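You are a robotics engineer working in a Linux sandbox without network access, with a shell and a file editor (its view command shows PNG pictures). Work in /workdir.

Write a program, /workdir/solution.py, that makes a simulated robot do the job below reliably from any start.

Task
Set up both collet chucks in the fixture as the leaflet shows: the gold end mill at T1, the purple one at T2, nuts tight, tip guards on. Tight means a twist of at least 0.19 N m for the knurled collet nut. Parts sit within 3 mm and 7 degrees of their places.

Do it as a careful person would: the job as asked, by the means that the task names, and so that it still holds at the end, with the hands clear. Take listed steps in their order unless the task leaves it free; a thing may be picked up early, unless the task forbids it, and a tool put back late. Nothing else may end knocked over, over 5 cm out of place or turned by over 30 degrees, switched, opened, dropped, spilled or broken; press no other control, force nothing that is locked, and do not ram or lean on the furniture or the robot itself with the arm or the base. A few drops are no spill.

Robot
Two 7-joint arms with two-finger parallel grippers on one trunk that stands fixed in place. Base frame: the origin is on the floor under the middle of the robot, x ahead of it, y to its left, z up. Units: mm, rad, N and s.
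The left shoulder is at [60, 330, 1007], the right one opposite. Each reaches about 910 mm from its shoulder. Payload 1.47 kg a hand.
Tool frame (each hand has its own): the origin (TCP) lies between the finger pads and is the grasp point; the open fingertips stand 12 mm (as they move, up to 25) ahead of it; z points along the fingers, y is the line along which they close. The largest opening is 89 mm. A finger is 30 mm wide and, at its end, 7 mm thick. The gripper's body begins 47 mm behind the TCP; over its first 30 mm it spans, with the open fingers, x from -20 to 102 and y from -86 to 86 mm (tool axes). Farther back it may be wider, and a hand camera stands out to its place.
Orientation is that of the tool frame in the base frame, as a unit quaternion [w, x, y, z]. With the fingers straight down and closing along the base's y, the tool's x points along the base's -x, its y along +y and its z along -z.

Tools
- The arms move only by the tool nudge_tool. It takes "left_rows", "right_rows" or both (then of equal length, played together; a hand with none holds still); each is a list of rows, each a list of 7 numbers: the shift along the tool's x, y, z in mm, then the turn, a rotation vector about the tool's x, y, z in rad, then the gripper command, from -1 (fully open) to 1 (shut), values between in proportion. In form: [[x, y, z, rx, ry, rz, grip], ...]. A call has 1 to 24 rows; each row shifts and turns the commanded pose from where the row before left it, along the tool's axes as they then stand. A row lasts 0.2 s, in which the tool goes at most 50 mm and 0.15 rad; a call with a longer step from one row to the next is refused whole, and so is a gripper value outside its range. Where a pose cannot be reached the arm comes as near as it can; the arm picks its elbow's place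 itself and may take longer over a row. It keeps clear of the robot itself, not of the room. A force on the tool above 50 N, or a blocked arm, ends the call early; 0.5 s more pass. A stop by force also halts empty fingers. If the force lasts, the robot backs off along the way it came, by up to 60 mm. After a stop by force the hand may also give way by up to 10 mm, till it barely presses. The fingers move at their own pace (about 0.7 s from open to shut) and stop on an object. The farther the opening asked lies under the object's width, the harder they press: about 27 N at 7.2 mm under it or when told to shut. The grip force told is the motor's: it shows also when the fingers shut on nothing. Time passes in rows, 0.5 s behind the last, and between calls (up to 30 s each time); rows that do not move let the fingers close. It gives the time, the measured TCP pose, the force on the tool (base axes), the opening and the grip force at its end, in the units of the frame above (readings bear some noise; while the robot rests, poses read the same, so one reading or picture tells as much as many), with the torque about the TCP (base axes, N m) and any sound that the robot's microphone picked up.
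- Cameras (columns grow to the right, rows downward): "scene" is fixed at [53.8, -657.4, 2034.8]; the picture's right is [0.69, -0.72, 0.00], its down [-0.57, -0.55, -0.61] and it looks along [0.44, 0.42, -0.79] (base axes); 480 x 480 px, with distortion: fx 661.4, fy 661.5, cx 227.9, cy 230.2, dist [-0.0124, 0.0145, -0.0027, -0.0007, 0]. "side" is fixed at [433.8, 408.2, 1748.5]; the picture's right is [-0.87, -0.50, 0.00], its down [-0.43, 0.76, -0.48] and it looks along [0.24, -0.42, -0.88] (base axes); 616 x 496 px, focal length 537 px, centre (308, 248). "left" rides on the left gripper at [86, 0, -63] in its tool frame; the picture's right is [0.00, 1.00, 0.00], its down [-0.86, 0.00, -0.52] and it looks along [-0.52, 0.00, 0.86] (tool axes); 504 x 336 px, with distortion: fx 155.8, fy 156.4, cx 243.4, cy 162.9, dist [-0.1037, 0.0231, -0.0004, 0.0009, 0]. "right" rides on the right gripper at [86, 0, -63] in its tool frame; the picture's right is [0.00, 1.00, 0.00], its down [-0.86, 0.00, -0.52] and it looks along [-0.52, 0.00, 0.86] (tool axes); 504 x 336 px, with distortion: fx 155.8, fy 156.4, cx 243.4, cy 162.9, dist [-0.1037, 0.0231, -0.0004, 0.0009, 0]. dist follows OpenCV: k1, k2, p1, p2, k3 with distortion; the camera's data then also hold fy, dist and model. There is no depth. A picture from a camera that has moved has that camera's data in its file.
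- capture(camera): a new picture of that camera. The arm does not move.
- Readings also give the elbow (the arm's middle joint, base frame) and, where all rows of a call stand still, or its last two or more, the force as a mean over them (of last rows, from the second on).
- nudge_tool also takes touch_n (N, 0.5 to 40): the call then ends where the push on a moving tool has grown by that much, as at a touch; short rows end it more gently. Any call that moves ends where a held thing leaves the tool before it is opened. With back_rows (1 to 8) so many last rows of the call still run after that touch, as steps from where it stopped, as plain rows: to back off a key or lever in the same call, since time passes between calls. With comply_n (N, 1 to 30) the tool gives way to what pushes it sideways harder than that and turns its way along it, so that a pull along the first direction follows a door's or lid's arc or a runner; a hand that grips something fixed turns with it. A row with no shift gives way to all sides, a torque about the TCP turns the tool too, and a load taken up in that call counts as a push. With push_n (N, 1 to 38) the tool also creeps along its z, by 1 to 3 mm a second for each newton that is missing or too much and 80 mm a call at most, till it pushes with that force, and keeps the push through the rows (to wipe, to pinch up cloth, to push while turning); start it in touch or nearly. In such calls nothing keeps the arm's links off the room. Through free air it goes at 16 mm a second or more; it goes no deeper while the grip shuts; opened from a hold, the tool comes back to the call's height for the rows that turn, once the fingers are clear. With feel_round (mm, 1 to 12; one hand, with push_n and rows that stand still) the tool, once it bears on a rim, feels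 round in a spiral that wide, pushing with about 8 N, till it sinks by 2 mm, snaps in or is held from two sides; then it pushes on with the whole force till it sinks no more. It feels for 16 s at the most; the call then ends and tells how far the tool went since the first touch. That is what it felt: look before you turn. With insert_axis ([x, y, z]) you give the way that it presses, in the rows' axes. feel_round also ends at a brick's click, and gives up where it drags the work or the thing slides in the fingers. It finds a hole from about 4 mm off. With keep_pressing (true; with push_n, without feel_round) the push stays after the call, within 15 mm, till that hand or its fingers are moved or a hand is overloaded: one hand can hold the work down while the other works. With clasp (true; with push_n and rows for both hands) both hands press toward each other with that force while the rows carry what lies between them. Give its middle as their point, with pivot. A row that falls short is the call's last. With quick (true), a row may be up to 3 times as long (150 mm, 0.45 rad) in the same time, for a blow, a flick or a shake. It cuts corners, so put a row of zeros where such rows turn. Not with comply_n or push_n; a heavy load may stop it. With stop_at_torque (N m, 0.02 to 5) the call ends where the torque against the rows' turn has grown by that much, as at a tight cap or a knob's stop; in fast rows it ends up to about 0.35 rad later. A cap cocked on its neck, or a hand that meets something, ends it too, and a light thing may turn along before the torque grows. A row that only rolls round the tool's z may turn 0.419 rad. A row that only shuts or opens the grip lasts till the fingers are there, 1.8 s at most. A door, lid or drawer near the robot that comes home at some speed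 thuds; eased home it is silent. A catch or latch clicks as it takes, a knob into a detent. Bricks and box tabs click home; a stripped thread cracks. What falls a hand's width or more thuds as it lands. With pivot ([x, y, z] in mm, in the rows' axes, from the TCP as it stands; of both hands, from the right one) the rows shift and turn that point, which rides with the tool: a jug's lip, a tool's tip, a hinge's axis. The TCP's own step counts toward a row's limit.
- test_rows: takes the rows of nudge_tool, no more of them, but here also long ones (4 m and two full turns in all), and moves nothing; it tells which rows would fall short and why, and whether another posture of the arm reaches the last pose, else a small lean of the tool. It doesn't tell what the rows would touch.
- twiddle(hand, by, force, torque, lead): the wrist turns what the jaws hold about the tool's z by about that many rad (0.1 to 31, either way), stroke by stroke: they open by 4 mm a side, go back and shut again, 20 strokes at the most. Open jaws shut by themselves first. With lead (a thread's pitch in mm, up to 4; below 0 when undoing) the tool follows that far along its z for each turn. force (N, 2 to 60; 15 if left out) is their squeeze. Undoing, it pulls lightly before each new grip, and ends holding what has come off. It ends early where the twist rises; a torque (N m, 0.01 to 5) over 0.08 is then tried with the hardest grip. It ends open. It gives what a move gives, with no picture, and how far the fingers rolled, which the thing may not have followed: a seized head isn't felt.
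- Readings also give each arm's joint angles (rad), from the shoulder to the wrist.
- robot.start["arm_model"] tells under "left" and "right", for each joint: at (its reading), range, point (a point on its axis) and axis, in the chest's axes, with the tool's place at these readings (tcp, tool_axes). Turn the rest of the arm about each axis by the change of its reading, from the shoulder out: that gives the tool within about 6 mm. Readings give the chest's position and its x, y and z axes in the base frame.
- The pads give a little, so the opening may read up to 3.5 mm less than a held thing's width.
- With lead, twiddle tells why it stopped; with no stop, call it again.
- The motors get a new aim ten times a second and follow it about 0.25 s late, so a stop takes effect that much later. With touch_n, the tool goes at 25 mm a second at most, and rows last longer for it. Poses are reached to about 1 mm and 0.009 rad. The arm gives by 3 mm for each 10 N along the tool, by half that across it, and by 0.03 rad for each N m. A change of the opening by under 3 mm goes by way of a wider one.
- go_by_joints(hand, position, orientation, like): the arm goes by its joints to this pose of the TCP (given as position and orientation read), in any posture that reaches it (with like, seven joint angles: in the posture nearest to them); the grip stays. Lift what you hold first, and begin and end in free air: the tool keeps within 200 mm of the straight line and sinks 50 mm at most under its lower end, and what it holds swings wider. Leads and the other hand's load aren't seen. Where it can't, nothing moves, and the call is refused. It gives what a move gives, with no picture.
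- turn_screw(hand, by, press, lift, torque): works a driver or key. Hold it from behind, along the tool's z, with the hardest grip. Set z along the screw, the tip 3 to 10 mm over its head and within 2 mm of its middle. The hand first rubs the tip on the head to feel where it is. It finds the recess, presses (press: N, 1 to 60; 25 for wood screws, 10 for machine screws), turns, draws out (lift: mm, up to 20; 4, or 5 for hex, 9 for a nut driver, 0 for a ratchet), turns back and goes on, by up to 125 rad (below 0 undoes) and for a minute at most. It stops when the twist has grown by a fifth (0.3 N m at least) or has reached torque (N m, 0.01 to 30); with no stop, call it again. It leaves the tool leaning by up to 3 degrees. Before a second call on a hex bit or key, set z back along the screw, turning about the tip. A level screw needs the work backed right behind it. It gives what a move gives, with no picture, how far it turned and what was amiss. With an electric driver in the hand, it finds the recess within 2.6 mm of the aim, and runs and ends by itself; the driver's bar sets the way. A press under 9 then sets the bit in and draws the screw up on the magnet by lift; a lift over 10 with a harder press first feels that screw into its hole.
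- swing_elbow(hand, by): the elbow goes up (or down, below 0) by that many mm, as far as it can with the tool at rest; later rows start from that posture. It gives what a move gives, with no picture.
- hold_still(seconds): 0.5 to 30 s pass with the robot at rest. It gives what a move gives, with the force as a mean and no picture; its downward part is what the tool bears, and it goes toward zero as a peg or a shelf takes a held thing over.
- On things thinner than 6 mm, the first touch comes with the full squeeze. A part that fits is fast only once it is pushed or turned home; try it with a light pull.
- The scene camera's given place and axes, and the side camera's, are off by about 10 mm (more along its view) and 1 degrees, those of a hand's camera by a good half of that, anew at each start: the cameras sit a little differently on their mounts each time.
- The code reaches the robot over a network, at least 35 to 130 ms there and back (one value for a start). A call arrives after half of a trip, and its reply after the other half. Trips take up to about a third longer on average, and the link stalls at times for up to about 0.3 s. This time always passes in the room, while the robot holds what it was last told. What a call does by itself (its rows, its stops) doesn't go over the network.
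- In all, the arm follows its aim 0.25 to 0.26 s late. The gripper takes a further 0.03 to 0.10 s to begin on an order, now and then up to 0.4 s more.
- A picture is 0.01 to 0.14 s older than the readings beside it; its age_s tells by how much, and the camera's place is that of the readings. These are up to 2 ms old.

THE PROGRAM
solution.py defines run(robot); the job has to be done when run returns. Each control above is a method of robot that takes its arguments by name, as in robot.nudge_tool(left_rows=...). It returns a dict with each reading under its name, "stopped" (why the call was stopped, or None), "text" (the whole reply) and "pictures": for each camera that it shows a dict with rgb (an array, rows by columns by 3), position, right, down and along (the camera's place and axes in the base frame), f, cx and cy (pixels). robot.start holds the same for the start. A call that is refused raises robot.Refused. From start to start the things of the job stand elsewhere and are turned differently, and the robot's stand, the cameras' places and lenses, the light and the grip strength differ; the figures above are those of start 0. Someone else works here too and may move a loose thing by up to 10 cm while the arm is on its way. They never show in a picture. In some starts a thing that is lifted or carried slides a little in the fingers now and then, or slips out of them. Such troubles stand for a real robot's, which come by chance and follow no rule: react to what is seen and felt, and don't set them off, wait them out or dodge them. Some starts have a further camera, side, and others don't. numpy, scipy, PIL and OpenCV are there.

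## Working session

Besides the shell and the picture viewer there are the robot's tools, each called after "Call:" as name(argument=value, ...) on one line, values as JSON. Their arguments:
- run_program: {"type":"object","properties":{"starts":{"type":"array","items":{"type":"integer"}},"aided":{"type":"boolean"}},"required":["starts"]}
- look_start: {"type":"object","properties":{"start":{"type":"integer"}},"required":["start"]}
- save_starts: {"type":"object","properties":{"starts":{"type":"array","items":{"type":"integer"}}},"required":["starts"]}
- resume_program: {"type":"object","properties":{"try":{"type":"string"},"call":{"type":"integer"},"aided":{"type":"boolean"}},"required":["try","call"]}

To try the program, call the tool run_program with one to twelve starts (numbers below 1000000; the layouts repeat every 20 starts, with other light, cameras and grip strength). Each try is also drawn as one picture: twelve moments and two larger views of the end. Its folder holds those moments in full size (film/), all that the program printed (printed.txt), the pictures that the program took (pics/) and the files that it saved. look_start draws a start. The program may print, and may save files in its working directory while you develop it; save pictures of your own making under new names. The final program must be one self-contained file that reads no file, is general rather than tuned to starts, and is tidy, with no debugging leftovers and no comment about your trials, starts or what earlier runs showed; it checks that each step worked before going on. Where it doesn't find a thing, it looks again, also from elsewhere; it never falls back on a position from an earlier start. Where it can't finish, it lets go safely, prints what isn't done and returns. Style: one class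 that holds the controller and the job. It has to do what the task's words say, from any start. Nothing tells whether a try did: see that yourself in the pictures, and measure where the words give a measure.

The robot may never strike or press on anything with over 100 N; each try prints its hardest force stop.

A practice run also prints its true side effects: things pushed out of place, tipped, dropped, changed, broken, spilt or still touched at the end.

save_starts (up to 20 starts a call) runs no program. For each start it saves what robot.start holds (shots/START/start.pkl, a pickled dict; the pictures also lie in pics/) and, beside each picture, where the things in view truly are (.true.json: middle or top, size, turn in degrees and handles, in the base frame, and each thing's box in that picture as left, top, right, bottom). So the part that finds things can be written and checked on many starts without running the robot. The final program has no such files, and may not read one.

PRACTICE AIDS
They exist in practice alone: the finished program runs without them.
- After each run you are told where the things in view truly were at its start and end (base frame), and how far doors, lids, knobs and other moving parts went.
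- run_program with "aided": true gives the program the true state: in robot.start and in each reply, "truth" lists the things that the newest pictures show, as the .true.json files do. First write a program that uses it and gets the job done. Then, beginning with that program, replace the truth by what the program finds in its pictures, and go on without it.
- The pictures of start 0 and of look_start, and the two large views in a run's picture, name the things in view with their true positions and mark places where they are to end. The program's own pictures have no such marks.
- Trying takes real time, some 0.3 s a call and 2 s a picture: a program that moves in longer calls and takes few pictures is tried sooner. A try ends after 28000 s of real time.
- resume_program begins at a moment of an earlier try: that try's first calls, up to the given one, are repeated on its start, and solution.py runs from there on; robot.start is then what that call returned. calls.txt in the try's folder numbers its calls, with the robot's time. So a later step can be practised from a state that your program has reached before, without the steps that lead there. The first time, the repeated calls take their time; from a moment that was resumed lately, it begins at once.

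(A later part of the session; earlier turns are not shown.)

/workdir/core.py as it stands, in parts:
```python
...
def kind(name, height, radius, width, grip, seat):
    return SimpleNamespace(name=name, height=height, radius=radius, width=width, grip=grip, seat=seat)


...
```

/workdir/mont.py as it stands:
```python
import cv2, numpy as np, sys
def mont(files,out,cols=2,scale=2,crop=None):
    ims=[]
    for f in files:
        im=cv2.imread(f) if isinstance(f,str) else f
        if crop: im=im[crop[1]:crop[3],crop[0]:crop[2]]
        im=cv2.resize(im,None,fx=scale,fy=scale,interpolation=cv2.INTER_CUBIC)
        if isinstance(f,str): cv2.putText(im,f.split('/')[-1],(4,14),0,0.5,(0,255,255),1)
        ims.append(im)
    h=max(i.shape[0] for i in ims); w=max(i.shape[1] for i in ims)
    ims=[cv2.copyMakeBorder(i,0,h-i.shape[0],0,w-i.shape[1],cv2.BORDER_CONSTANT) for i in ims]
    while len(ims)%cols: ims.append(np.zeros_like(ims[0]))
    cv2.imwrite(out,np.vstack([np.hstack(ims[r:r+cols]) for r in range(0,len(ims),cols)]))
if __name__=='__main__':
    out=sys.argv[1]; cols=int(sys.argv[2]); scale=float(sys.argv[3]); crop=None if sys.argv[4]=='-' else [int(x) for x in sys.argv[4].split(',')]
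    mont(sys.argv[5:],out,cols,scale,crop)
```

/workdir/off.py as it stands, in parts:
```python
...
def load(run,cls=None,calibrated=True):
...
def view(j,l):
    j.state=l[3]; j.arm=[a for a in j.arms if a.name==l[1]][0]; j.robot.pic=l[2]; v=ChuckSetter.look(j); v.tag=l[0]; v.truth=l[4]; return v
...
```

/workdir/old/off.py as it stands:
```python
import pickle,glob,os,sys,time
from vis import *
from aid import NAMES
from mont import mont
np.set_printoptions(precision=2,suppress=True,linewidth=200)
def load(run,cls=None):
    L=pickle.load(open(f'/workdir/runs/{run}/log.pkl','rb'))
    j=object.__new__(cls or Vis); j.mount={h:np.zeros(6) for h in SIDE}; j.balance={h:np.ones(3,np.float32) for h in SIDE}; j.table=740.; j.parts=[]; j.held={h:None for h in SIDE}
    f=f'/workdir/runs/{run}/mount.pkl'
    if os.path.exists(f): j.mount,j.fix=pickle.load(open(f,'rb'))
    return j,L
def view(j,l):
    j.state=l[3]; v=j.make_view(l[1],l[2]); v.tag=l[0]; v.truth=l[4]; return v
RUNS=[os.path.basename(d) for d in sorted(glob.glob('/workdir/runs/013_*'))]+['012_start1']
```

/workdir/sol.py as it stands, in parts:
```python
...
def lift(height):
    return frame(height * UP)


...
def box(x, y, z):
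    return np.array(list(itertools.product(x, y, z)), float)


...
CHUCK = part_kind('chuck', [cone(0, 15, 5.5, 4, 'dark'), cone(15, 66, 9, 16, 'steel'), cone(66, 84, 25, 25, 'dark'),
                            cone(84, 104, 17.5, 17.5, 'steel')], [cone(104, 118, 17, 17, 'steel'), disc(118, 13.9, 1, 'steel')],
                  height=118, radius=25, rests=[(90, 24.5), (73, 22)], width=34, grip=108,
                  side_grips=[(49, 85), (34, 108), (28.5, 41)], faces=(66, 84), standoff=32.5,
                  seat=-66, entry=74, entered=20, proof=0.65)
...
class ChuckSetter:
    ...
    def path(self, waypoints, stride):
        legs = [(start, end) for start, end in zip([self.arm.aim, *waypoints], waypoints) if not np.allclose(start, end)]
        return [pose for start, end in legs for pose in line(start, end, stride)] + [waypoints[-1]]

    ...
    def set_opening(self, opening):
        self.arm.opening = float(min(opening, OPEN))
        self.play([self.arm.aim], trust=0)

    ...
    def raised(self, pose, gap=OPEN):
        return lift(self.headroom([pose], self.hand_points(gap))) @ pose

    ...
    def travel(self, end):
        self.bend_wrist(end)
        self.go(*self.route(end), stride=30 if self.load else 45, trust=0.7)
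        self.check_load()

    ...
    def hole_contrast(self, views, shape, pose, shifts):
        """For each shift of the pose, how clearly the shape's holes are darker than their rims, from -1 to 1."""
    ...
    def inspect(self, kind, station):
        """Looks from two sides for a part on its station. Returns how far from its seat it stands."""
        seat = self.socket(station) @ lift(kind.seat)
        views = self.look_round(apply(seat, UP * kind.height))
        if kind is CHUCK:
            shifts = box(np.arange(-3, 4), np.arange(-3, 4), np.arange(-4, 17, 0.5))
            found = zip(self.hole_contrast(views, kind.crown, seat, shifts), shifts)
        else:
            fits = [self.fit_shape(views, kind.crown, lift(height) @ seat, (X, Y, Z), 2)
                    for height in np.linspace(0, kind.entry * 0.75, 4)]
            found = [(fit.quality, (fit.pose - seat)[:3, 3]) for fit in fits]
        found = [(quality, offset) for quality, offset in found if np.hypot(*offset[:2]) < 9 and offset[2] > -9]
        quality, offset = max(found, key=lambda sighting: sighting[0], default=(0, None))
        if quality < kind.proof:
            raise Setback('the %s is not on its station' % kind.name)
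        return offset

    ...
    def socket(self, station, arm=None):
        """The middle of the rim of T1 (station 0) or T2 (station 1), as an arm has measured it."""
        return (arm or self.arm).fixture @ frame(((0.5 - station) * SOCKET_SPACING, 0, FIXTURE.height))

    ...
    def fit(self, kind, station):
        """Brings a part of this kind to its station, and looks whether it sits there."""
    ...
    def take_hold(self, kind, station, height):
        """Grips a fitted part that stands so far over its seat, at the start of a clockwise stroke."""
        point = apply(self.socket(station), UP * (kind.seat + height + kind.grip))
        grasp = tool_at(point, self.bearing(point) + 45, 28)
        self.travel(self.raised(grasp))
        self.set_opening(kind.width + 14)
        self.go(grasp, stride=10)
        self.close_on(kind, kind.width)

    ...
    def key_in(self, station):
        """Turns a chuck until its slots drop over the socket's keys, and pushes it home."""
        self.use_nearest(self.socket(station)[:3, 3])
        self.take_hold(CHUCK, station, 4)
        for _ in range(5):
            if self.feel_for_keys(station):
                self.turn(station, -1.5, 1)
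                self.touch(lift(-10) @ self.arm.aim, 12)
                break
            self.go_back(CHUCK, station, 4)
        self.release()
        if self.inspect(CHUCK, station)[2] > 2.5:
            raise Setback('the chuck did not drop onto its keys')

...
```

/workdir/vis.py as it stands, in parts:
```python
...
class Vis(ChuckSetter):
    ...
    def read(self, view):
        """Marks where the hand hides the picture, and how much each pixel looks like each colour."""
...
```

```bash
cd /workdir; python - <<'E'
s=open('sol.py').read()
def rep(a,b):
    global s
    assert s.count(a)==1,a; s=s.replace(a,b)
rep('''            shifts = box(np.arange(-3, 4), np.arange(-3, 4), np.arange(-4, 17, 0.5))
            found = zip(self.hole_contrast(views, kind.crown, seat, shifts), shifts)
''','''            shifts = box(np.arange(-10, 11), np.arange(-10, 11), np.arange(-4, 17, 0.5))  # It can lean on one key.
            found = zip(self.hole_contrast(views, kind.crown, seat, shifts), shifts)
''')
rep('''            found = [(fit.quality, (fit.pose - seat)[:3, 3]) for fit in fits]
        found = [(quality, offset) for quality, offset in found if np.hypot(*offset[:2]) < 9 and offset[2] > -9]
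''','''            found = [(fit.quality, (fit.pose - seat)[:3, 3]) for fit in fits]
            found = [(quality, offset) for quality, offset in found if np.hypot(*offset[:2]) < 9 and offset[2] > -9]
''')
rep('''        self.travel(self.raised(grasp))
        self.set_opening(kind.width + 14)
''','''        self.travel(self.raised(grasp))
        self.set_opening(kind.width + (28 if kind is CHUCK else 14))
''')
rep('''        if self.inspect(CHUCK, station)[2] > 2.5:
''','''        offset = self.inspect(CHUCK, station)
        if offset[2] > 2.5 or np.hypot(*offset[:2]) > 4.5:
''')
open('sol.py','w').write(s)
E
cat > t31.py <<'E'
from off import *
runs=sorted(os.path.basename(os.path.dirname(f)) for f in glob.glob('runs/04[2-6]*/log.pkl')+glob.glob('runs/03[0-9]*/log.pkl') if os.path.exists(os.path.dirname(f)+'/mount.pkl'))
n=0; worst=0; tmax=0
for run in runs[int(sys.argv[1])::2]:
    j,L=load(run); k=0
    while k<len(L)-1:
        tag=L[k][0]
        if 'inspect' in tag and 'inspect' in L[k+1][0] and (tag.split()[-1]=='c' or 'key_in' in tag):
            V=[view(j,l) for l in L[k:k+2]]; st=int((V[0].camera[1,3]+V[1].camera[1,3])/2<-35); seat=j.socket(st)@lift(CHUCK.seat)
            t0=time.time(); sh=box(np.arange(-10,11),np.arange(-10,11),np.arange(-4,17,.5)); c=j.hole_contrast(V,CHUCK.crown,seat,sh); tmax=max(tmax,time.time()-t0)
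            m=np.abs(sh[:,:2]).max(1)<=3; a,b=c.argmax(),np.where(m,c,-9).argmax(); n+=1
            if 'key_in' in tag and c[a]>.65: worst=max(worst,np.hypot(*sh[a][:2]))
            if a!=b or c[a]<.8: print(run,k,tag[:20],'wide %.2f'%c[a],sh[a],'narrow %.2f'%c[b],sh[b],flush=True)
            k+=2
        else: k+=1
print(n,'worst keyed lateral',worst,'time',tmax)
E
export OMP_NUM_THREADS=1; time (timeout 100 python t31.py 0 > /tmp/a1 2>&1 & timeout 100 python t31.py 1 > /tmp/a2 2>&1; wait); cat /tmp/a1 /tmp/a2; awk 'length>130' sol.py
```

```text
030_start1 19 inspect look_round l wide 0.31 [10.  -1.  -3.5] narrow 0.28 [3.  1.  0.5]
030_start1 46 inspect look_round l wide 0.34 [ 6. -3. -1.] narrow 0.31 [ 3. -2.  2.]
030_start11 19 inspect look_round l wide 0.33 [ 8.  -2.  -3.5] narrow 0.31 [-3.  -1.  10.5]
030_start18 19 inspect look_round l wide 0.38 [ 6. 10.  9.] narrow 0.30 [ 3.  0. 13.]
030_start18 37 inspect look_round l wide 0.27 [ 6.  8. 13.] narrow 0.18 [ 2.  0. 11.]
030_start5 19 inspect look_round l wide 0.41 [ 7. -5. -4.] narrow 0.33 [ 1.   3.  -3.5]
030_start5 38 inspect look_round l wide 0.37 [ 8.  8. 13.] narrow 0.25 [ 3.   3.  16.5]
033_start37 19 inspect look_round l wide 0.29 [-1. -7. 12.] narrow 0.26 [-2.  -3.  10.5]
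033_start37 35 inspect look_round l wide 0.95 [3.  4.  4.5] narrow 0.86 [3.  3.  5.5]
035_start27 19 inspect look_round l wide 0.40 [ 0.   1.  -1.5] narrow 0.40 [ 0.   1.  -1.5]
042_start75 19 inspect look_round l wide 0.36 [ 9.  -5.  -0.5] narrow 0.31 [-3.  -2.  13.5]
50 worst keyed lateral 0 time 0.1619880199432373
030_start10 19 inspect look_round l wide 0.43 [-8.   0.  13.5] narrow 0.34 [-2.  3.  0.]
030_start10 38 inspect look_round l wide 0.35 [-9.  -6.  -0.5] narrow 0.25 [-3.  0. 15.]
030_start14 19 inspect look_round l wide 0.35 [10.   3.  16.5] narrow 0.33 [ 1.   1.  -1.5]
030_start14 38 inspect look_round l wide 0.32 [9. 9. 6.] narrow 0.24 [ 2. -3.  1.]
030_start3 19 inspect look_round l wide 0.30 [ 3.  5. -2.] narrow 0.27 [ 3.  3. -4.]
030_start7 19 inspect look_round l wide 0.41 [ 1.   3.  -0.5] narrow 0.41 [ 1.   3.  -0.5]
030_start7 43 inspect look_round l wide 0.33 [ 1. 10. 15.] narrow 0.26 [0. 3. 4.]
042_start66 19 inspect look_round l wide 0.31 [ 7.  -4.  -1.5] narrow 0.30 [ 3.  2. -1.]
042_start76 26 inspect look_round l wide 0.21 [10.   8.   6.5] narrow 0.20 [ 3.   2.  -0.5]
042_start76 35 inspect look_round l wide 0.21 [ 5. 10. 12.] narrow 0.19 [3.  1.  0.5]
045_start66 14 inspect look_round l wide 0.97 [-5.   0.   6.5] narrow 0.86 [-3. -1.  5.]
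49 worst keyed lateral 0 time 0.1779651641845703
real	0m15.979s
user	0m16.519s
sys	0m4.152s
```

```bash
cd /workdir; cat runs/042*/dev.txt runs/03[5-9]*/dev.txt | awk '/^STEP/{k=($2=="key_in")} k&&/inspect/' | sed 's/.*off \[//; s/\].*//' | awk '{h=sqrt($1*$1+$2*$2); if(h>m)m=h; n++} END{print n, "keyed checks, worst lateral", m}'; python -c "import sol" && cp sol.py old/sol_050.py && cp sol.py solution.py
```

```text
132 keyed checks, worst lateral 3
```

Call:
run_program(starts=[102,103,105,107,109,111,113,114,116,118])

```text
start 102: the program ran to its end; ended at 915 s after 568 calls; force stops 0; side effects: none; picture: runs/050_start102/film.png
truly, at the start (base frame, mm): collet chuck middle [676.0, 313.0, 807.0], turned -41.0 degrees; yellow ringed collet middle [623.0, -201.0, 758.0], turned 98.0 degrees; gold coated end mill middle [710.0, -264.0, 779.0], turned 91.0 degrees; yellow tip guard middle [572.0, -297.0, 752.0], turned 100.0 degrees; collet chuck middle [656.0, 226.0, 807.0], turned 1.0 degrees; blue ringed collet middle [636.0, -255.0, 758.0], turned 114.0 degrees; purple coated end mill middle [711.0, -320.0, 782.0], turned 131.0 degrees; blue tip guard middle [546.0, -389.0, 752.0], turned 63.0 degrees; knurled collet nut middle [626.0, 42.0, 751.0], turned 111.0 degrees; knurled collet nut middle [564.0, 253.0, 751.0], turned 91.0 degrees; red tape gun middle [717.0, 774.0, 769.0], turned 10.0 degrees; brown carton right bottom flap middle [583.0, 1005.0, 745.0], turned to -0.0 degrees (shut 90.0, open 0.0); end mill stand middle [711.0, -292.0, 755.0], turned -89.0 degrees
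truly, at the end (base frame, mm): collet chuck middle [723.0, -115.0, 817.0], turned -92.0 degrees; yellow ringed collet middle [723.0, 4.0, 868.0], turned 38.0 degrees; gold coated end mill middle [722.0, 4.0, 883.0], turned 110.0 degrees; yellow tip guard middle [723.0, 4.0, 906.0], turned 126.0 degrees; collet chuck middle [723.0, 5.0, 817.0], turned -92.0 degrees; blue ringed collet middle [724.0, -115.0, 868.0], turned 118.0 degrees; purple coated end mill middle [724.0, -116.0, 886.0], turned -2.0 degrees; blue tip guard middle [724.0, -116.0, 913.0], turned 60.0 degrees; knurled collet nut middle [723.0, -115.0, 876.0], turned 108.0 degrees; knurled collet nut middle [723.0, 5.0, 876.0], turned 82.0 degrees; chuck stand middle [666.0, 269.0, 777.0], turned -103.0 degrees; end mill stand middle [711.0, -292.0, 755.0], turned -89.0 degrees
truly, parts that move: brown carton right bottom flap turns from 90 (shut) to 0 (open) degrees: -0 at the start, -0 to -0 on the way, -0 at the end
stopped in row 10 (right hand): the held thing left the tool; the commanded pose is now the measured one
the purple end mill is not on its station
stopped in row 9 (right hand): the held thing left the tool; the commanded pose is now the measured one
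the blue tip guard is not on its station

start 103: the program ran to its end; ended at 839 s after 465 calls; force stops 0; side effects: none; picture: runs/050_start103/film.png
truly, at the start (base frame, mm): collet chuck middle [730.0, 251.0, 807.0], turned -51.0 degrees; yellow ringed collet middle [576.0, -183.0, 758.0], turned 74.0 degrees; gold coated end mill middle [719.0, -214.0, 779.0], turned 101.0 degrees; yellow tip guard middle [538.0, -289.0, 752.0], turned 67.0 degrees; collet chuck middle [695.0, 169.0, 807.0], turned -9.0 degrees; blue ringed collet middle [560.0, -229.0, 758.0], turned 82.0 degrees; purple coated end mill middle [730.0, -269.0, 782.0], turned 141.0 degrees; blue tip guard middle [650.0, -251.0, 752.0], turned 67.0 degrees; knurled collet nut middle [583.0, 134.0, 751.0], turned 118.0 degrees; knurled collet nut middle [535.0, 288.0, 751.0], turned 71.0 degrees
truly, at the end (base frame, mm): collet chuck middle [723.0, -115.0, 817.0], turned -92.0 degrees; yellow ringed collet middle [723.0, 4.0, 868.0], turned 21.0 degrees; gold coated end mill middle [723.0, 4.0, 883.0], turned 114.0 degrees; yellow tip guard middle [723.0, 4.0, 906.0], turned 91.0 degrees; collet chuck middle [723.0, 5.0, 817.0], turned -92.0 degrees; blue ringed collet middle [723.0, -115.0, 868.0], turned 67.0 degrees; purple coated end mill middle [723.0, -115.0, 886.0], turned 153.0 degrees; blue tip guard middle [722.0, -115.0, 913.0], turned 82.0 degrees; knurled collet nut middle [723.0, 5.0, 876.0], turned 112.0 degrees; knurled collet nut middle [723.0, -115.0, 876.0], turned 45.0 degrees; chuck stand middle [712.0, 210.0, 777.0], turned -113.0 degrees; end mill stand middle [724.0, -242.0, 755.0], turned -79.0 degrees

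start 105: the program ran to its end; ended at 859 s after 501 calls; force stops 0; side effects: none; picture: runs/050_start105/film.png
truly, at the start (base frame, mm): collet chuck middle [685.0, 248.0, 807.0], turned -4.0 degrees; yellow ringed collet middle [633.0, -184.0, 758.0], turned 64.0 degrees; gold coated end mill middle [753.0, -279.0, 779.0], turned 69.0 degrees; yellow tip guard middle [579.0, -305.0, 752.0], turned 71.0 degrees; collet chuck middle [722.0, 165.0, 807.0], turned 38.0 degrees; blue ringed collet middle [722.0, -407.0, 758.0], turned 83.0 degrees; purple coated end mill middle [733.0, -331.0, 782.0], turned 109.0 degrees; blue tip guard middle [526.0, -326.0, 752.0], turned 73.0 degrees; knurled collet nut middle [542.0, 47.0, 751.0], turned 94.0 degrees; knurled collet nut middle [542.0, 285.0, 751.0], turned 121.0 degrees; chuck stand middle [704.0, 207.0, 777.0], turned -66.0 degrees
truly, at the end (base frame, mm): collet chuck middle [723.0, -114.0, 817.0], turned -92.0 degrees; yellow ringed collet middle [724.0, 5.0, 868.0], turned 66.0 degrees; gold coated end mill middle [724.0, 5.0, 883.0], turned 108.0 degrees; yellow tip guard middle [723.0, 5.0, 906.0], turned 98.0 degrees; collet chuck middle [723.0, 5.0, 817.0], turned -92.0 degrees; blue ringed collet middle [723.0, -114.0, 868.0], turned 44.0 degrees; purple coated end mill middle [724.0, -114.0, 886.0], turned 127.0 degrees; blue tip guard middle [723.0, -114.0, 913.0], turned 81.0 degrees; knurled collet nut middle [723.0, -114.0, 876.0], turned 72.0 degrees; knurled collet nut middle [723.0, 5.0, 876.0], turned 104.0 degrees; chuck stand middle [704.0, 206.0, 777.0], turned -66.0 degrees; end mill stand middle [743.0, -305.0, 755.0], turned -112.0 degrees
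the blue tip guard is no longer where it was

start 107: the program ran to its end; ended at 860 s after 482 calls; force stops 0; side effects: none; picture: runs/050_start107/film.png
truly, at the start (base frame, mm): collet chuck middle [687.0, 274.0, 807.0], turned -10.0 degrees; yellow ringed collet middle [607.0, -204.0, 758.0], turned 55.0 degrees; gold coated end mill middle [768.0, -345.0, 779.0], turned 67.0 degrees; yellow tip guard middle [606.0, -312.0, 752.0], turned 95.0 degrees; collet chuck middle [715.0, 189.0, 807.0], turned 32.0 degrees; blue ringed collet middle [658.0, -338.0, 758.0], turned 98.0 degrees; purple coated end mill middle [746.0, -396.0, 782.0], turned 107.0 degrees; blue tip guard middle [569.0, -376.0, 752.0], turned 112.0 degrees; knurled collet nut middle [540.0, 42.0, 751.0], turned 103.0 degrees; knurled collet nut middle [580.0, 278.0, 751.0], turned 108.0 degrees
truly, at the end (base frame, mm): collet chuck middle [723.0, -115.0, 817.0], turned -92.0 degrees; yellow ringed collet middle [723.0, 4.0, 868.0], turned 68.0 degrees; gold coated end mill middle [723.0, 4.0, 883.0], turned 112.0 degrees; yellow tip guard middle [723.0, 5.0, 906.0], turned 122.0 degrees; collet chuck middle [723.0, 5.0, 817.0], turned -92.0 degrees; blue ringed collet middle [724.0, -115.0, 868.0], turned 120.0 degrees; purple coated end mill middle [724.0, -115.0, 886.0], turned 134.0 degrees; blue tip guard middle [723.0, -115.0, 913.0], turned 132.0 degrees; knurled collet nut middle [723.0, -115.0, 876.0], turned 84.0 degrees; knurled collet nut middle [723.0, 5.0, 876.0], turned 88.0 degrees; chuck stand middle [701.0, 231.0, 777.0], turned -72.0 degrees; end mill stand middle [756.0, -370.0, 755.0], turned -113.0 degrees

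start 109: the program ran to its end; ended at 828 s after 499 calls; force stops 1, the hardest at 50 N; side effects: none; picture: runs/050_start109/film.png
truly, at the start (base frame, mm): collet chuck middle [699.0, 231.0, 807.0], turned -47.0 degrees; yellow ringed collet middle [579.0, -213.0, 758.0], turned 109.0 degrees; gold coated end mill middle [749.0, -298.0, 779.0], turned 120.0 degrees; yellow tip guard middle [653.0, -288.0, 752.0], turned 72.0 degrees; collet chuck middle [671.0, 146.0, 807.0], turned -5.0 degrees; blue ringed collet middle [707.0, -412.0, 758.0], turned 94.0 degrees; purple coated end mill middle [777.0, -347.0, 782.0], turned 160.0 degrees; blue tip guard middle [621.0, -236.0, 752.0], turned 95.0 degrees; knurled collet nut middle [573.0, 176.0, 751.0], turned 91.0 degrees; knurled collet nut middle [536.0, 276.0, 751.0], turned 95.0 degrees
truly, at the end (base frame, mm): collet chuck middle [723.0, -115.0, 817.0], turned -92.0 degrees; yellow ringed collet middle [724.0, 6.0, 868.0], turned 147.0 degrees; gold coated end mill middle [724.0, 6.0, 883.0], turned 151.0 degrees; yellow tip guard middle [723.0, 6.0, 906.0], turned 77.0 degrees; collet chuck middle [723.0, 6.0, 817.0], turned -92.0 degrees; blue ringed collet middle [723.0, -115.0, 868.0], turned 118.0 degrees; purple coated end mill middle [723.0, -115.0, 886.0], turned -179.0 degrees; blue tip guard middle [723.0, -115.0, 913.0], turned 104.0 degrees; knurled collet nut middle [723.0, 6.0, 876.0], turned 74.0 degrees; knurled collet nut middle [723.0, -115.0, 876.0], turned 77.0 degrees; chuck stand middle [685.0, 189.0, 777.0], turned -109.0 degrees; end mill stand middle [763.0, -322.0, 755.0], turned -60.0 degrees
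the nut does not sit right

start 111: the program ran to its end; ended at 811 s after 474 calls; force stops 0; side effects: none; picture: runs/050_start111/film.png
truly, at the start (base frame, mm): collet chuck middle [704.0, 236.0, 807.0], turned -16.0 degrees; yellow ringed collet middle [687.0, -223.0, 758.0], turned 93.0 degrees; gold coated end mill middle [701.0, -343.0, 779.0], turned 92.0 degrees; yellow tip guard middle [579.0, -338.0, 752.0], turned 124.0 degrees; collet chuck middle [722.0, 147.0, 807.0], turned 26.0 degrees; blue ringed collet middle [607.0, -245.0, 758.0], turned 123.0 degrees; purple coated end mill middle [702.0, -399.0, 782.0], turned 132.0 degrees; blue tip guard middle [534.0, -398.0, 752.0], turned 96.0 degrees; knurled collet nut middle [539.0, 74.0, 751.0], turned 70.0 degrees; knurled collet nut middle [591.0, 310.0, 751.0], turned 62.0 degrees; chuck stand middle [713.0, 191.0, 777.0], turned -78.0 degrees
truly, at the end (base frame, mm): collet chuck middle [723.0, -114.0, 817.0], turned -92.0 degrees; yellow ringed collet middle [723.0, 6.0, 868.0], turned 106.0 degrees; gold coated end mill middle [723.0, 6.0, 883.0], turned 119.0 degrees; yellow tip guard middle [723.0, 6.0, 906.0], turned 153.0 degrees; collet chuck middle [723.0, 5.0, 817.0], turned -92.0 degrees; blue ringed collet middle [723.0, -114.0, 868.0], turned 124.0 degrees; purple coated end mill middle [723.0, -113.0, 886.0], turned 152.0 degrees; blue tip guard middle [723.0, -113.0, 913.0], turned 124.0 degrees; knurled collet nut middle [723.0, -114.0, 876.0], turned 45.0 degrees; knurled collet nut middle [723.0, 5.0, 876.0], turned 44.0 degrees; end mill stand middle [701.0, -371.0, 755.0], turned -88.0 degrees; chuck stand middle [713.0, 191.0,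 777.0], turned -78.0 degrees

start 113: the program ran to its end; ended at 820 s after 464 calls; force stops 0; side effects: none; picture: runs/050_start113/film.png
truly, at the start (base frame, mm): collet chuck middle [689.0, 226.0, 807.0], turned -44.0 degrees; yellow ringed collet middle [661.0, -195.0, 758.0], turned 126.0 degrees; gold coated end mill middle [742.0, -283.0, 779.0], turned 65.0 degrees; yellow tip guard middle [601.0, -341.0, 752.0], turned 56.0 degrees; collet chuck middle [663.0, 140.0, 807.0], turned -2.0 degrees; blue ringed collet middle [719.0, -220.0, 758.0], turned 92.0 degrees; purple coated end mill middle [718.0, -334.0, 782.0], turned 105.0 degrees; blue tip guard middle [640.0, -336.0, 752.0], turned 63.0 degrees; knurled collet nut middle [546.0, 152.0, 751.0], turned 91.0 degrees; knurled collet nut middle [552.0, 285.0, 751.0], turned 110.0 degrees; chuck stand middle [676.0, 183.0, 777.0], turned -106.0 degrees
truly, at the end (base frame, mm): collet chuck middle [723.0, -114.0, 817.0], turned -92.0 degrees; yellow ringed collet middle [723.0, 5.0, 868.0], turned 130.0 degrees; gold coated end mill middle [723.0, 5.0, 883.0], turned 105.0 degrees; yellow tip guard middle [724.0, 4.0, 906.0], turned 72.0 degrees; collet chuck middle [723.0, 5.0, 817.0], turned -92.0 degrees; blue ringed collet middle [722.0, -114.0, 868.0], turned 20.0 degrees; purple coated end mill middle [722.0, -115.0, 886.0], turned 119.0 degrees; blue tip guard middle [722.0, -114.0, 913.0], turned 84.0 degrees; knurled collet nut middle [723.0, 5.0, 876.0], turned 86.0 degrees; knurled collet nut middle [723.0, -114.0, 876.0], turned 86.0 degrees; chuck stand middle [676.0, 183.0, 777.0], turned -106.0 degrees; end mill stand middle [730.0, -308.0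, 755.0], turned -116.0 degrees

start 114: the program ran to its end; ended at 1011 s after 619 calls; force stops 0; side effects: none; picture: runs/050_start114/film.png
truly, at the start (base frame, mm): collet chuck middle [705.0, 298.0, 807.0], turned 3.0 degrees; yellow ringed collet middle [574.0, -166.0, 758.0], turned 92.0 degrees; gold coated end mill middle [750.0, -363.0, 779.0], turned 62.0 degrees; yellow tip guard middle [621.0, -207.0, 752.0], turned 62.0 degrees; collet chuck middle [751.0, 221.0, 807.0], turned 45.0 degrees; blue ringed collet middle [668.0, -257.0, 758.0], turned 54.0 degrees; purple coated end mill middle [723.0, -413.0, 782.0], turned 102.0 degrees; blue tip guard middle [618.0, -295.0, 752.0], turned 70.0 degrees; knurled collet nut middle [608.0, 53.0, 751.0], turned 89.0 degrees; knurled collet nut middle [564.0, 183.0, 751.0], turned 86.0 degrees; chuck stand middle [728.0, 260.0, 777.0], turned -59.0 degrees
truly, at the end (base frame, mm): collet chuck middle [723.0, -115.0, 817.0], turned -92.0 degrees; yellow ringed collet middle [723.0, 7.0, 868.0], turned 88.0 degrees; gold coated end mill middle [723.0, 6.0, 883.0], turned -169.0 degrees; yellow tip guard middle [722.0, 6.0, 906.0], turned 24.0 degrees; collet chuck middle [723.0, 6.0, 817.0], turned -92.0 degrees; blue ringed collet middle [723.0, -116.0, 868.0], turned 88.0 degrees; purple coated end mill middle [723.0, -115.0, 886.0], turned 123.0 degrees; blue tip guard middle [724.0, -115.0, 913.0], turned 86.0 degrees; knurled collet nut middle [723.0, -115.0, 876.0], turned 73.0 degrees; knurled collet nut middle [723.0, 6.0, 876.0], turned 87.0 degrees; chuck stand middle [728.0, 260.0, 777.0], turned -59.0 degrees; end mill stand middle [736.0, -388.0, 755.0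], turned -118.0 degrees
the blue collet is no longer where it was
stopped in row 14 (right hand): the held thing left the tool; the commanded pose is now the measured one
the gold end mill is not on its station
stopped in row 9 (left hand): the held thing left the tool; the commanded pose is now the measured one
the nut is not on its station
stopped in row 8 (right hand): the held thing left the tool; the commanded pose is now the measured one
the yellow tip guard is not on its station

start 116: the program ran to its end; ended at 815 s after 482 calls; force stops 0; side effects: none; picture: runs/050_start116/film.png
truly, at the start (base frame, mm): collet chuck middle [687.0, 313.0, 807.0], turned 4.0 degrees; yellow ringed collet middle [551.0, -171.0, 758.0], turned 80.0 degrees; gold coated end mill middle [767.0, -305.0, 779.0], turned 103.0 degrees; yellow tip guard middle [592.0, -234.0, 752.0], turned 85.0 degrees; collet chuck middle [735.0, 237.0, 807.0], turned 46.0 degrees; blue ringed collet middle [701.0, -392.0, 758.0], turned 62.0 degrees; purple coated end mill middle [780.0, -359.0, 782.0], turned 143.0 degrees; blue tip guard middle [658.0, -231.0, 752.0], turned 53.0 degrees; knurled collet nut middle [600.0, 69.0, 751.0], turned 76.0 degrees; knurled collet nut middle [696.0, 133.0, 751.0], turned 98.0 degrees; chuck stand middle [711.0, 275.0, 777.0], turned -58.0 degrees
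truly, at the end (base frame, mm): collet chuck middle [723.0, -114.0, 817.0], turned -92.0 degrees; yellow ringed collet middle [722.0, 5.0, 868.0], turned 88.0 degrees; gold coated end mill middle [722.0, 5.0, 883.0], turned 116.0 degrees; yellow tip guard middle [722.0, 4.0, 906.0], turned 102.0 degrees; collet chuck middle [723.0, 5.0, 817.0], turned -92.0 degrees; blue ringed collet middle [723.0, -113.0, 868.0], turned 88.0 degrees; purple coated end mill middle [723.0, -113.0, 886.0], turned 162.0 degrees; blue tip guard middle [724.0, -114.0, 913.0], turned 59.0 degrees; knurled collet nut middle [723.0, -114.0, 876.0], turned 63.0 degrees; knurled collet nut middle [723.0, 5.0, 876.0], turned 61.0 degrees; chuck stand middle [711.0, 276.0, 777.0], turned -58.0 degrees; end mill stand middle [774.0, -332.0, 755.0], turned -77.0 degrees

start 118: the program ran to its end; ended at 947 s after 547 calls; force stops 0; side effects: none; picture: runs/050_start118/film.png
truly, at the start (base frame, mm): collet chuck middle [726.0, 285.0, 807.0], turned -30.0 degrees; yellow ringed collet middle [580.0, -176.0, 758.0], turned 56.0 degrees; gold coated end mill middle [738.0, -281.0, 779.0], turned 56.0 degrees; yellow tip guard middle [541.0, -283.0, 752.0], turned 98.0 degrees; collet chuck middle [722.0, 195.0, 807.0], turned 12.0 degrees; blue ringed collet middle [680.0, -397.0, 758.0], turned 71.0 degrees; purple coated end mill middle [707.0, -328.0, 782.0], turned 96.0 degrees; blue tip guard middle [625.0, -363.0, 752.0], turned 119.0 degrees; knurled collet nut middle [612.0, 69.0, 751.0], turned 95.0 degrees; knurled collet nut middle [553.0, 264.0, 751.0], turned 92.0 degrees
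truly, at the end (base frame, mm): collet chuck middle [723.0, -115.0, 817.0], turned -92.0 degrees; yellow ringed collet middle [723.0, 4.0, 868.0], turned 72.0 degrees; gold coated end mill middle [723.0, 4.0, 883.0], turned 58.0 degrees; yellow tip guard middle [722.0, 4.0, 906.0], turned 119.0 degrees; collet chuck middle [723.0, 5.0, 817.0], turned -92.0 degrees; blue ringed collet middle [722.0, -115.0, 868.0], turned 58.0 degrees; purple coated end mill middle [722.0, -115.0, 886.0], turned 112.0 degrees; blue tip guard middle [722.0, -116.0, 913.0], turned 49.0 degrees; knurled collet nut middle [723.0, -115.0, 876.0], turned 77.0 degrees; knurled collet nut middle [723.0, 5.0, 876.0], turned 79.0 degrees; chuck stand middle [724.0, 240.0, 777.0], turned -92.0 degrees; end mill stand middle [723.0, -305.0, 755.0], turned -124.0 degrees
stopped in row 8 (left hand): the held thing left the tool; the commanded pose is now the measured one
the chuck is not on its station
stopped in row 13 (right hand): the held thing left the tool; the commanded pose is now the measured one
the blue tip guard is not on its station
```

View /workdir/runs/050_start109/film.png

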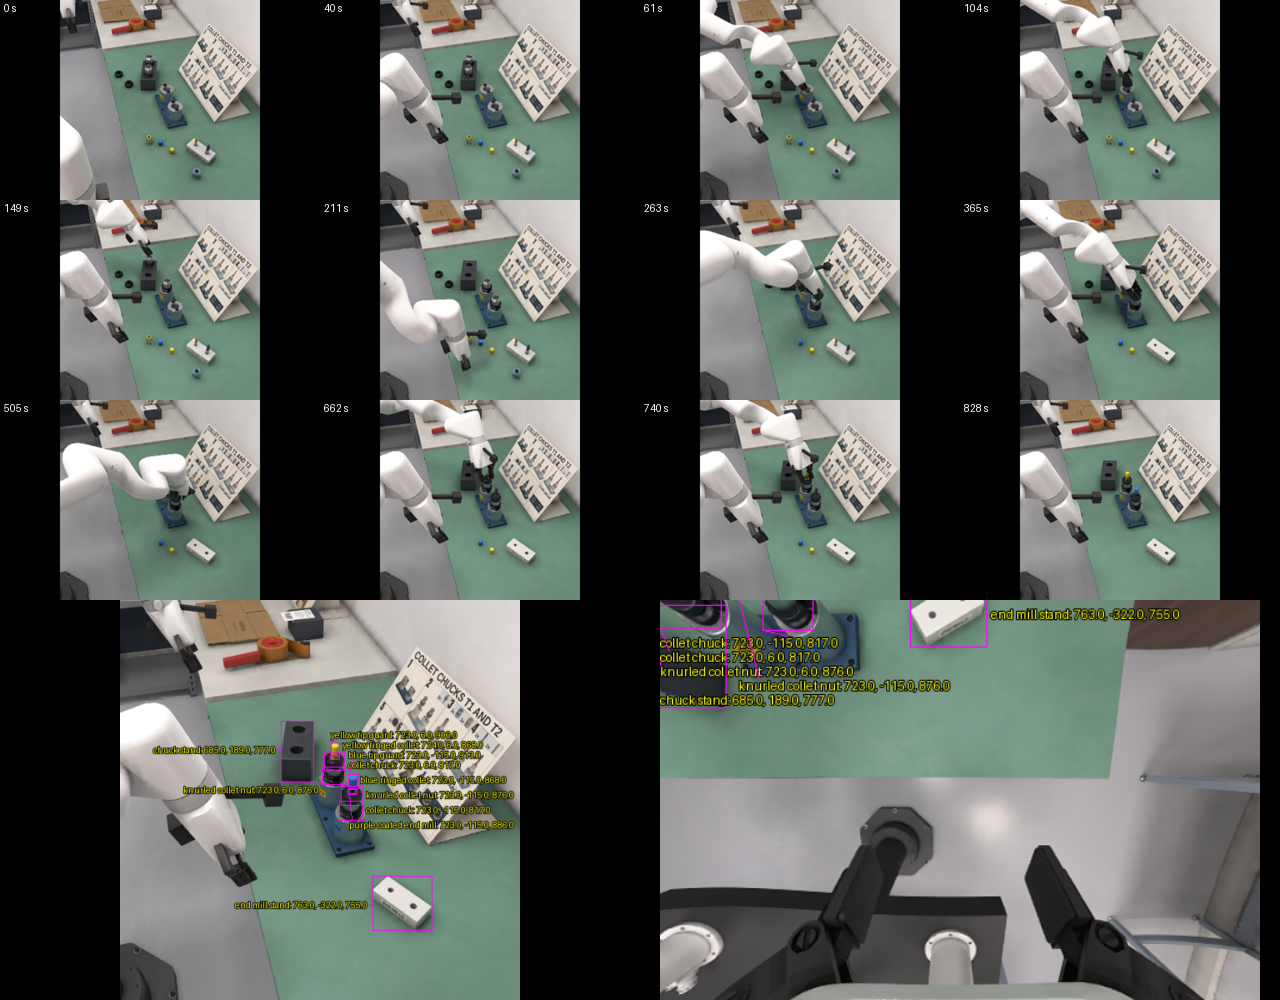

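```bash
cd /workdir; cmp solution.py runs/050_start109/solution.py && cmp solution.py old/sol_050.py && echo "final = tested file"; grep -n "open(\|truth\|pickle\|harness\|sys\." solution.py; grep -n "#" solution.py | grep -v -- "-----"; grep -n -i "force\|stop" runs/050_start109/calls.txt | head; python - <<'E'
import glob,json
F=[f for f in sorted(glob.glob('runs/050_start109/pics/*.png')) if '000_' not in f]
C=[l.split() for l in open('runs/050_start109/calls.txt') if 'capture' in l]
for f,c in zip(F,C):
    if int(c[0])>235: print(f.split('/')[-1],c[:2],end='; ')
E
```

```text
final = tested file
188:CHUCK.crown = solid(cone(104, 118, 17, 17, 'bright'), disc(118, 13.9, 1, 'steel'))  # Upright, the thread catches the light.
199:# Blocks are the obstacles that a furnishing makes: x, y, half length, half width, rounding, top.
994:            shifts = box(np.arange(-10, 11), np.arange(-10, 11), np.arange(-4, 17, 0.5))  # It can lean on one key.
274_left.png ['237', '345.1']; 277_left.png ['240', '347.5']; 279_left.png ['242', '349.9']; 292_left.png ['254', '372.1']; 294_left.png ['256', '374.1']; 360_right.png ['316', '523.7']; 362_right.png ['318', '525.4']; 367_left.png ['322', '532.0']; 369_left.png ['324', '533.9']; 372_left.png ['327', '536.1']; 375_left.png ['330', '538.3']; 377_left.png ['332', '540.5']; 390_left.png ['344', '561.2']; 392_left.png ['346', '563.2']; 396_left.png ['350', '567.0']; 398_left.png ['352', '568.8']; 402_right.png ['356', '573.6']; 404_right.png ['358', '575.4']; 409_left.png ['363', '584.1']; 412_left.png ['366', '586.5']; 414_left.png ['368', '588.7']; 426_left.png ['379', '606.2']; 428_left.png ['381', '608.1']; 494_left.png ['443', '755.0']; 496_left.png ['445', '757.0']; 500_right.png ['449', '763.6']; 502_right.png ['451', '765.4'];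 505_right.png ['454', '767.5']; 508_right.png ['457', '769.9']; 510_right.png ['459', '772.1']; 522_right.png ['470', '790.2']; 524_right.png ['472', '792.2']; 526_right.png ['474', '795.8']; 528_right.png ['476', '797.6']; 531_right.png ['479', '799.5']; 534_right.png ['482', '801.8']; 536_right.png ['484', '804.0']; 548_right.png ['495', '822.6']; 550_right.png ['497', '824.6']; 
```

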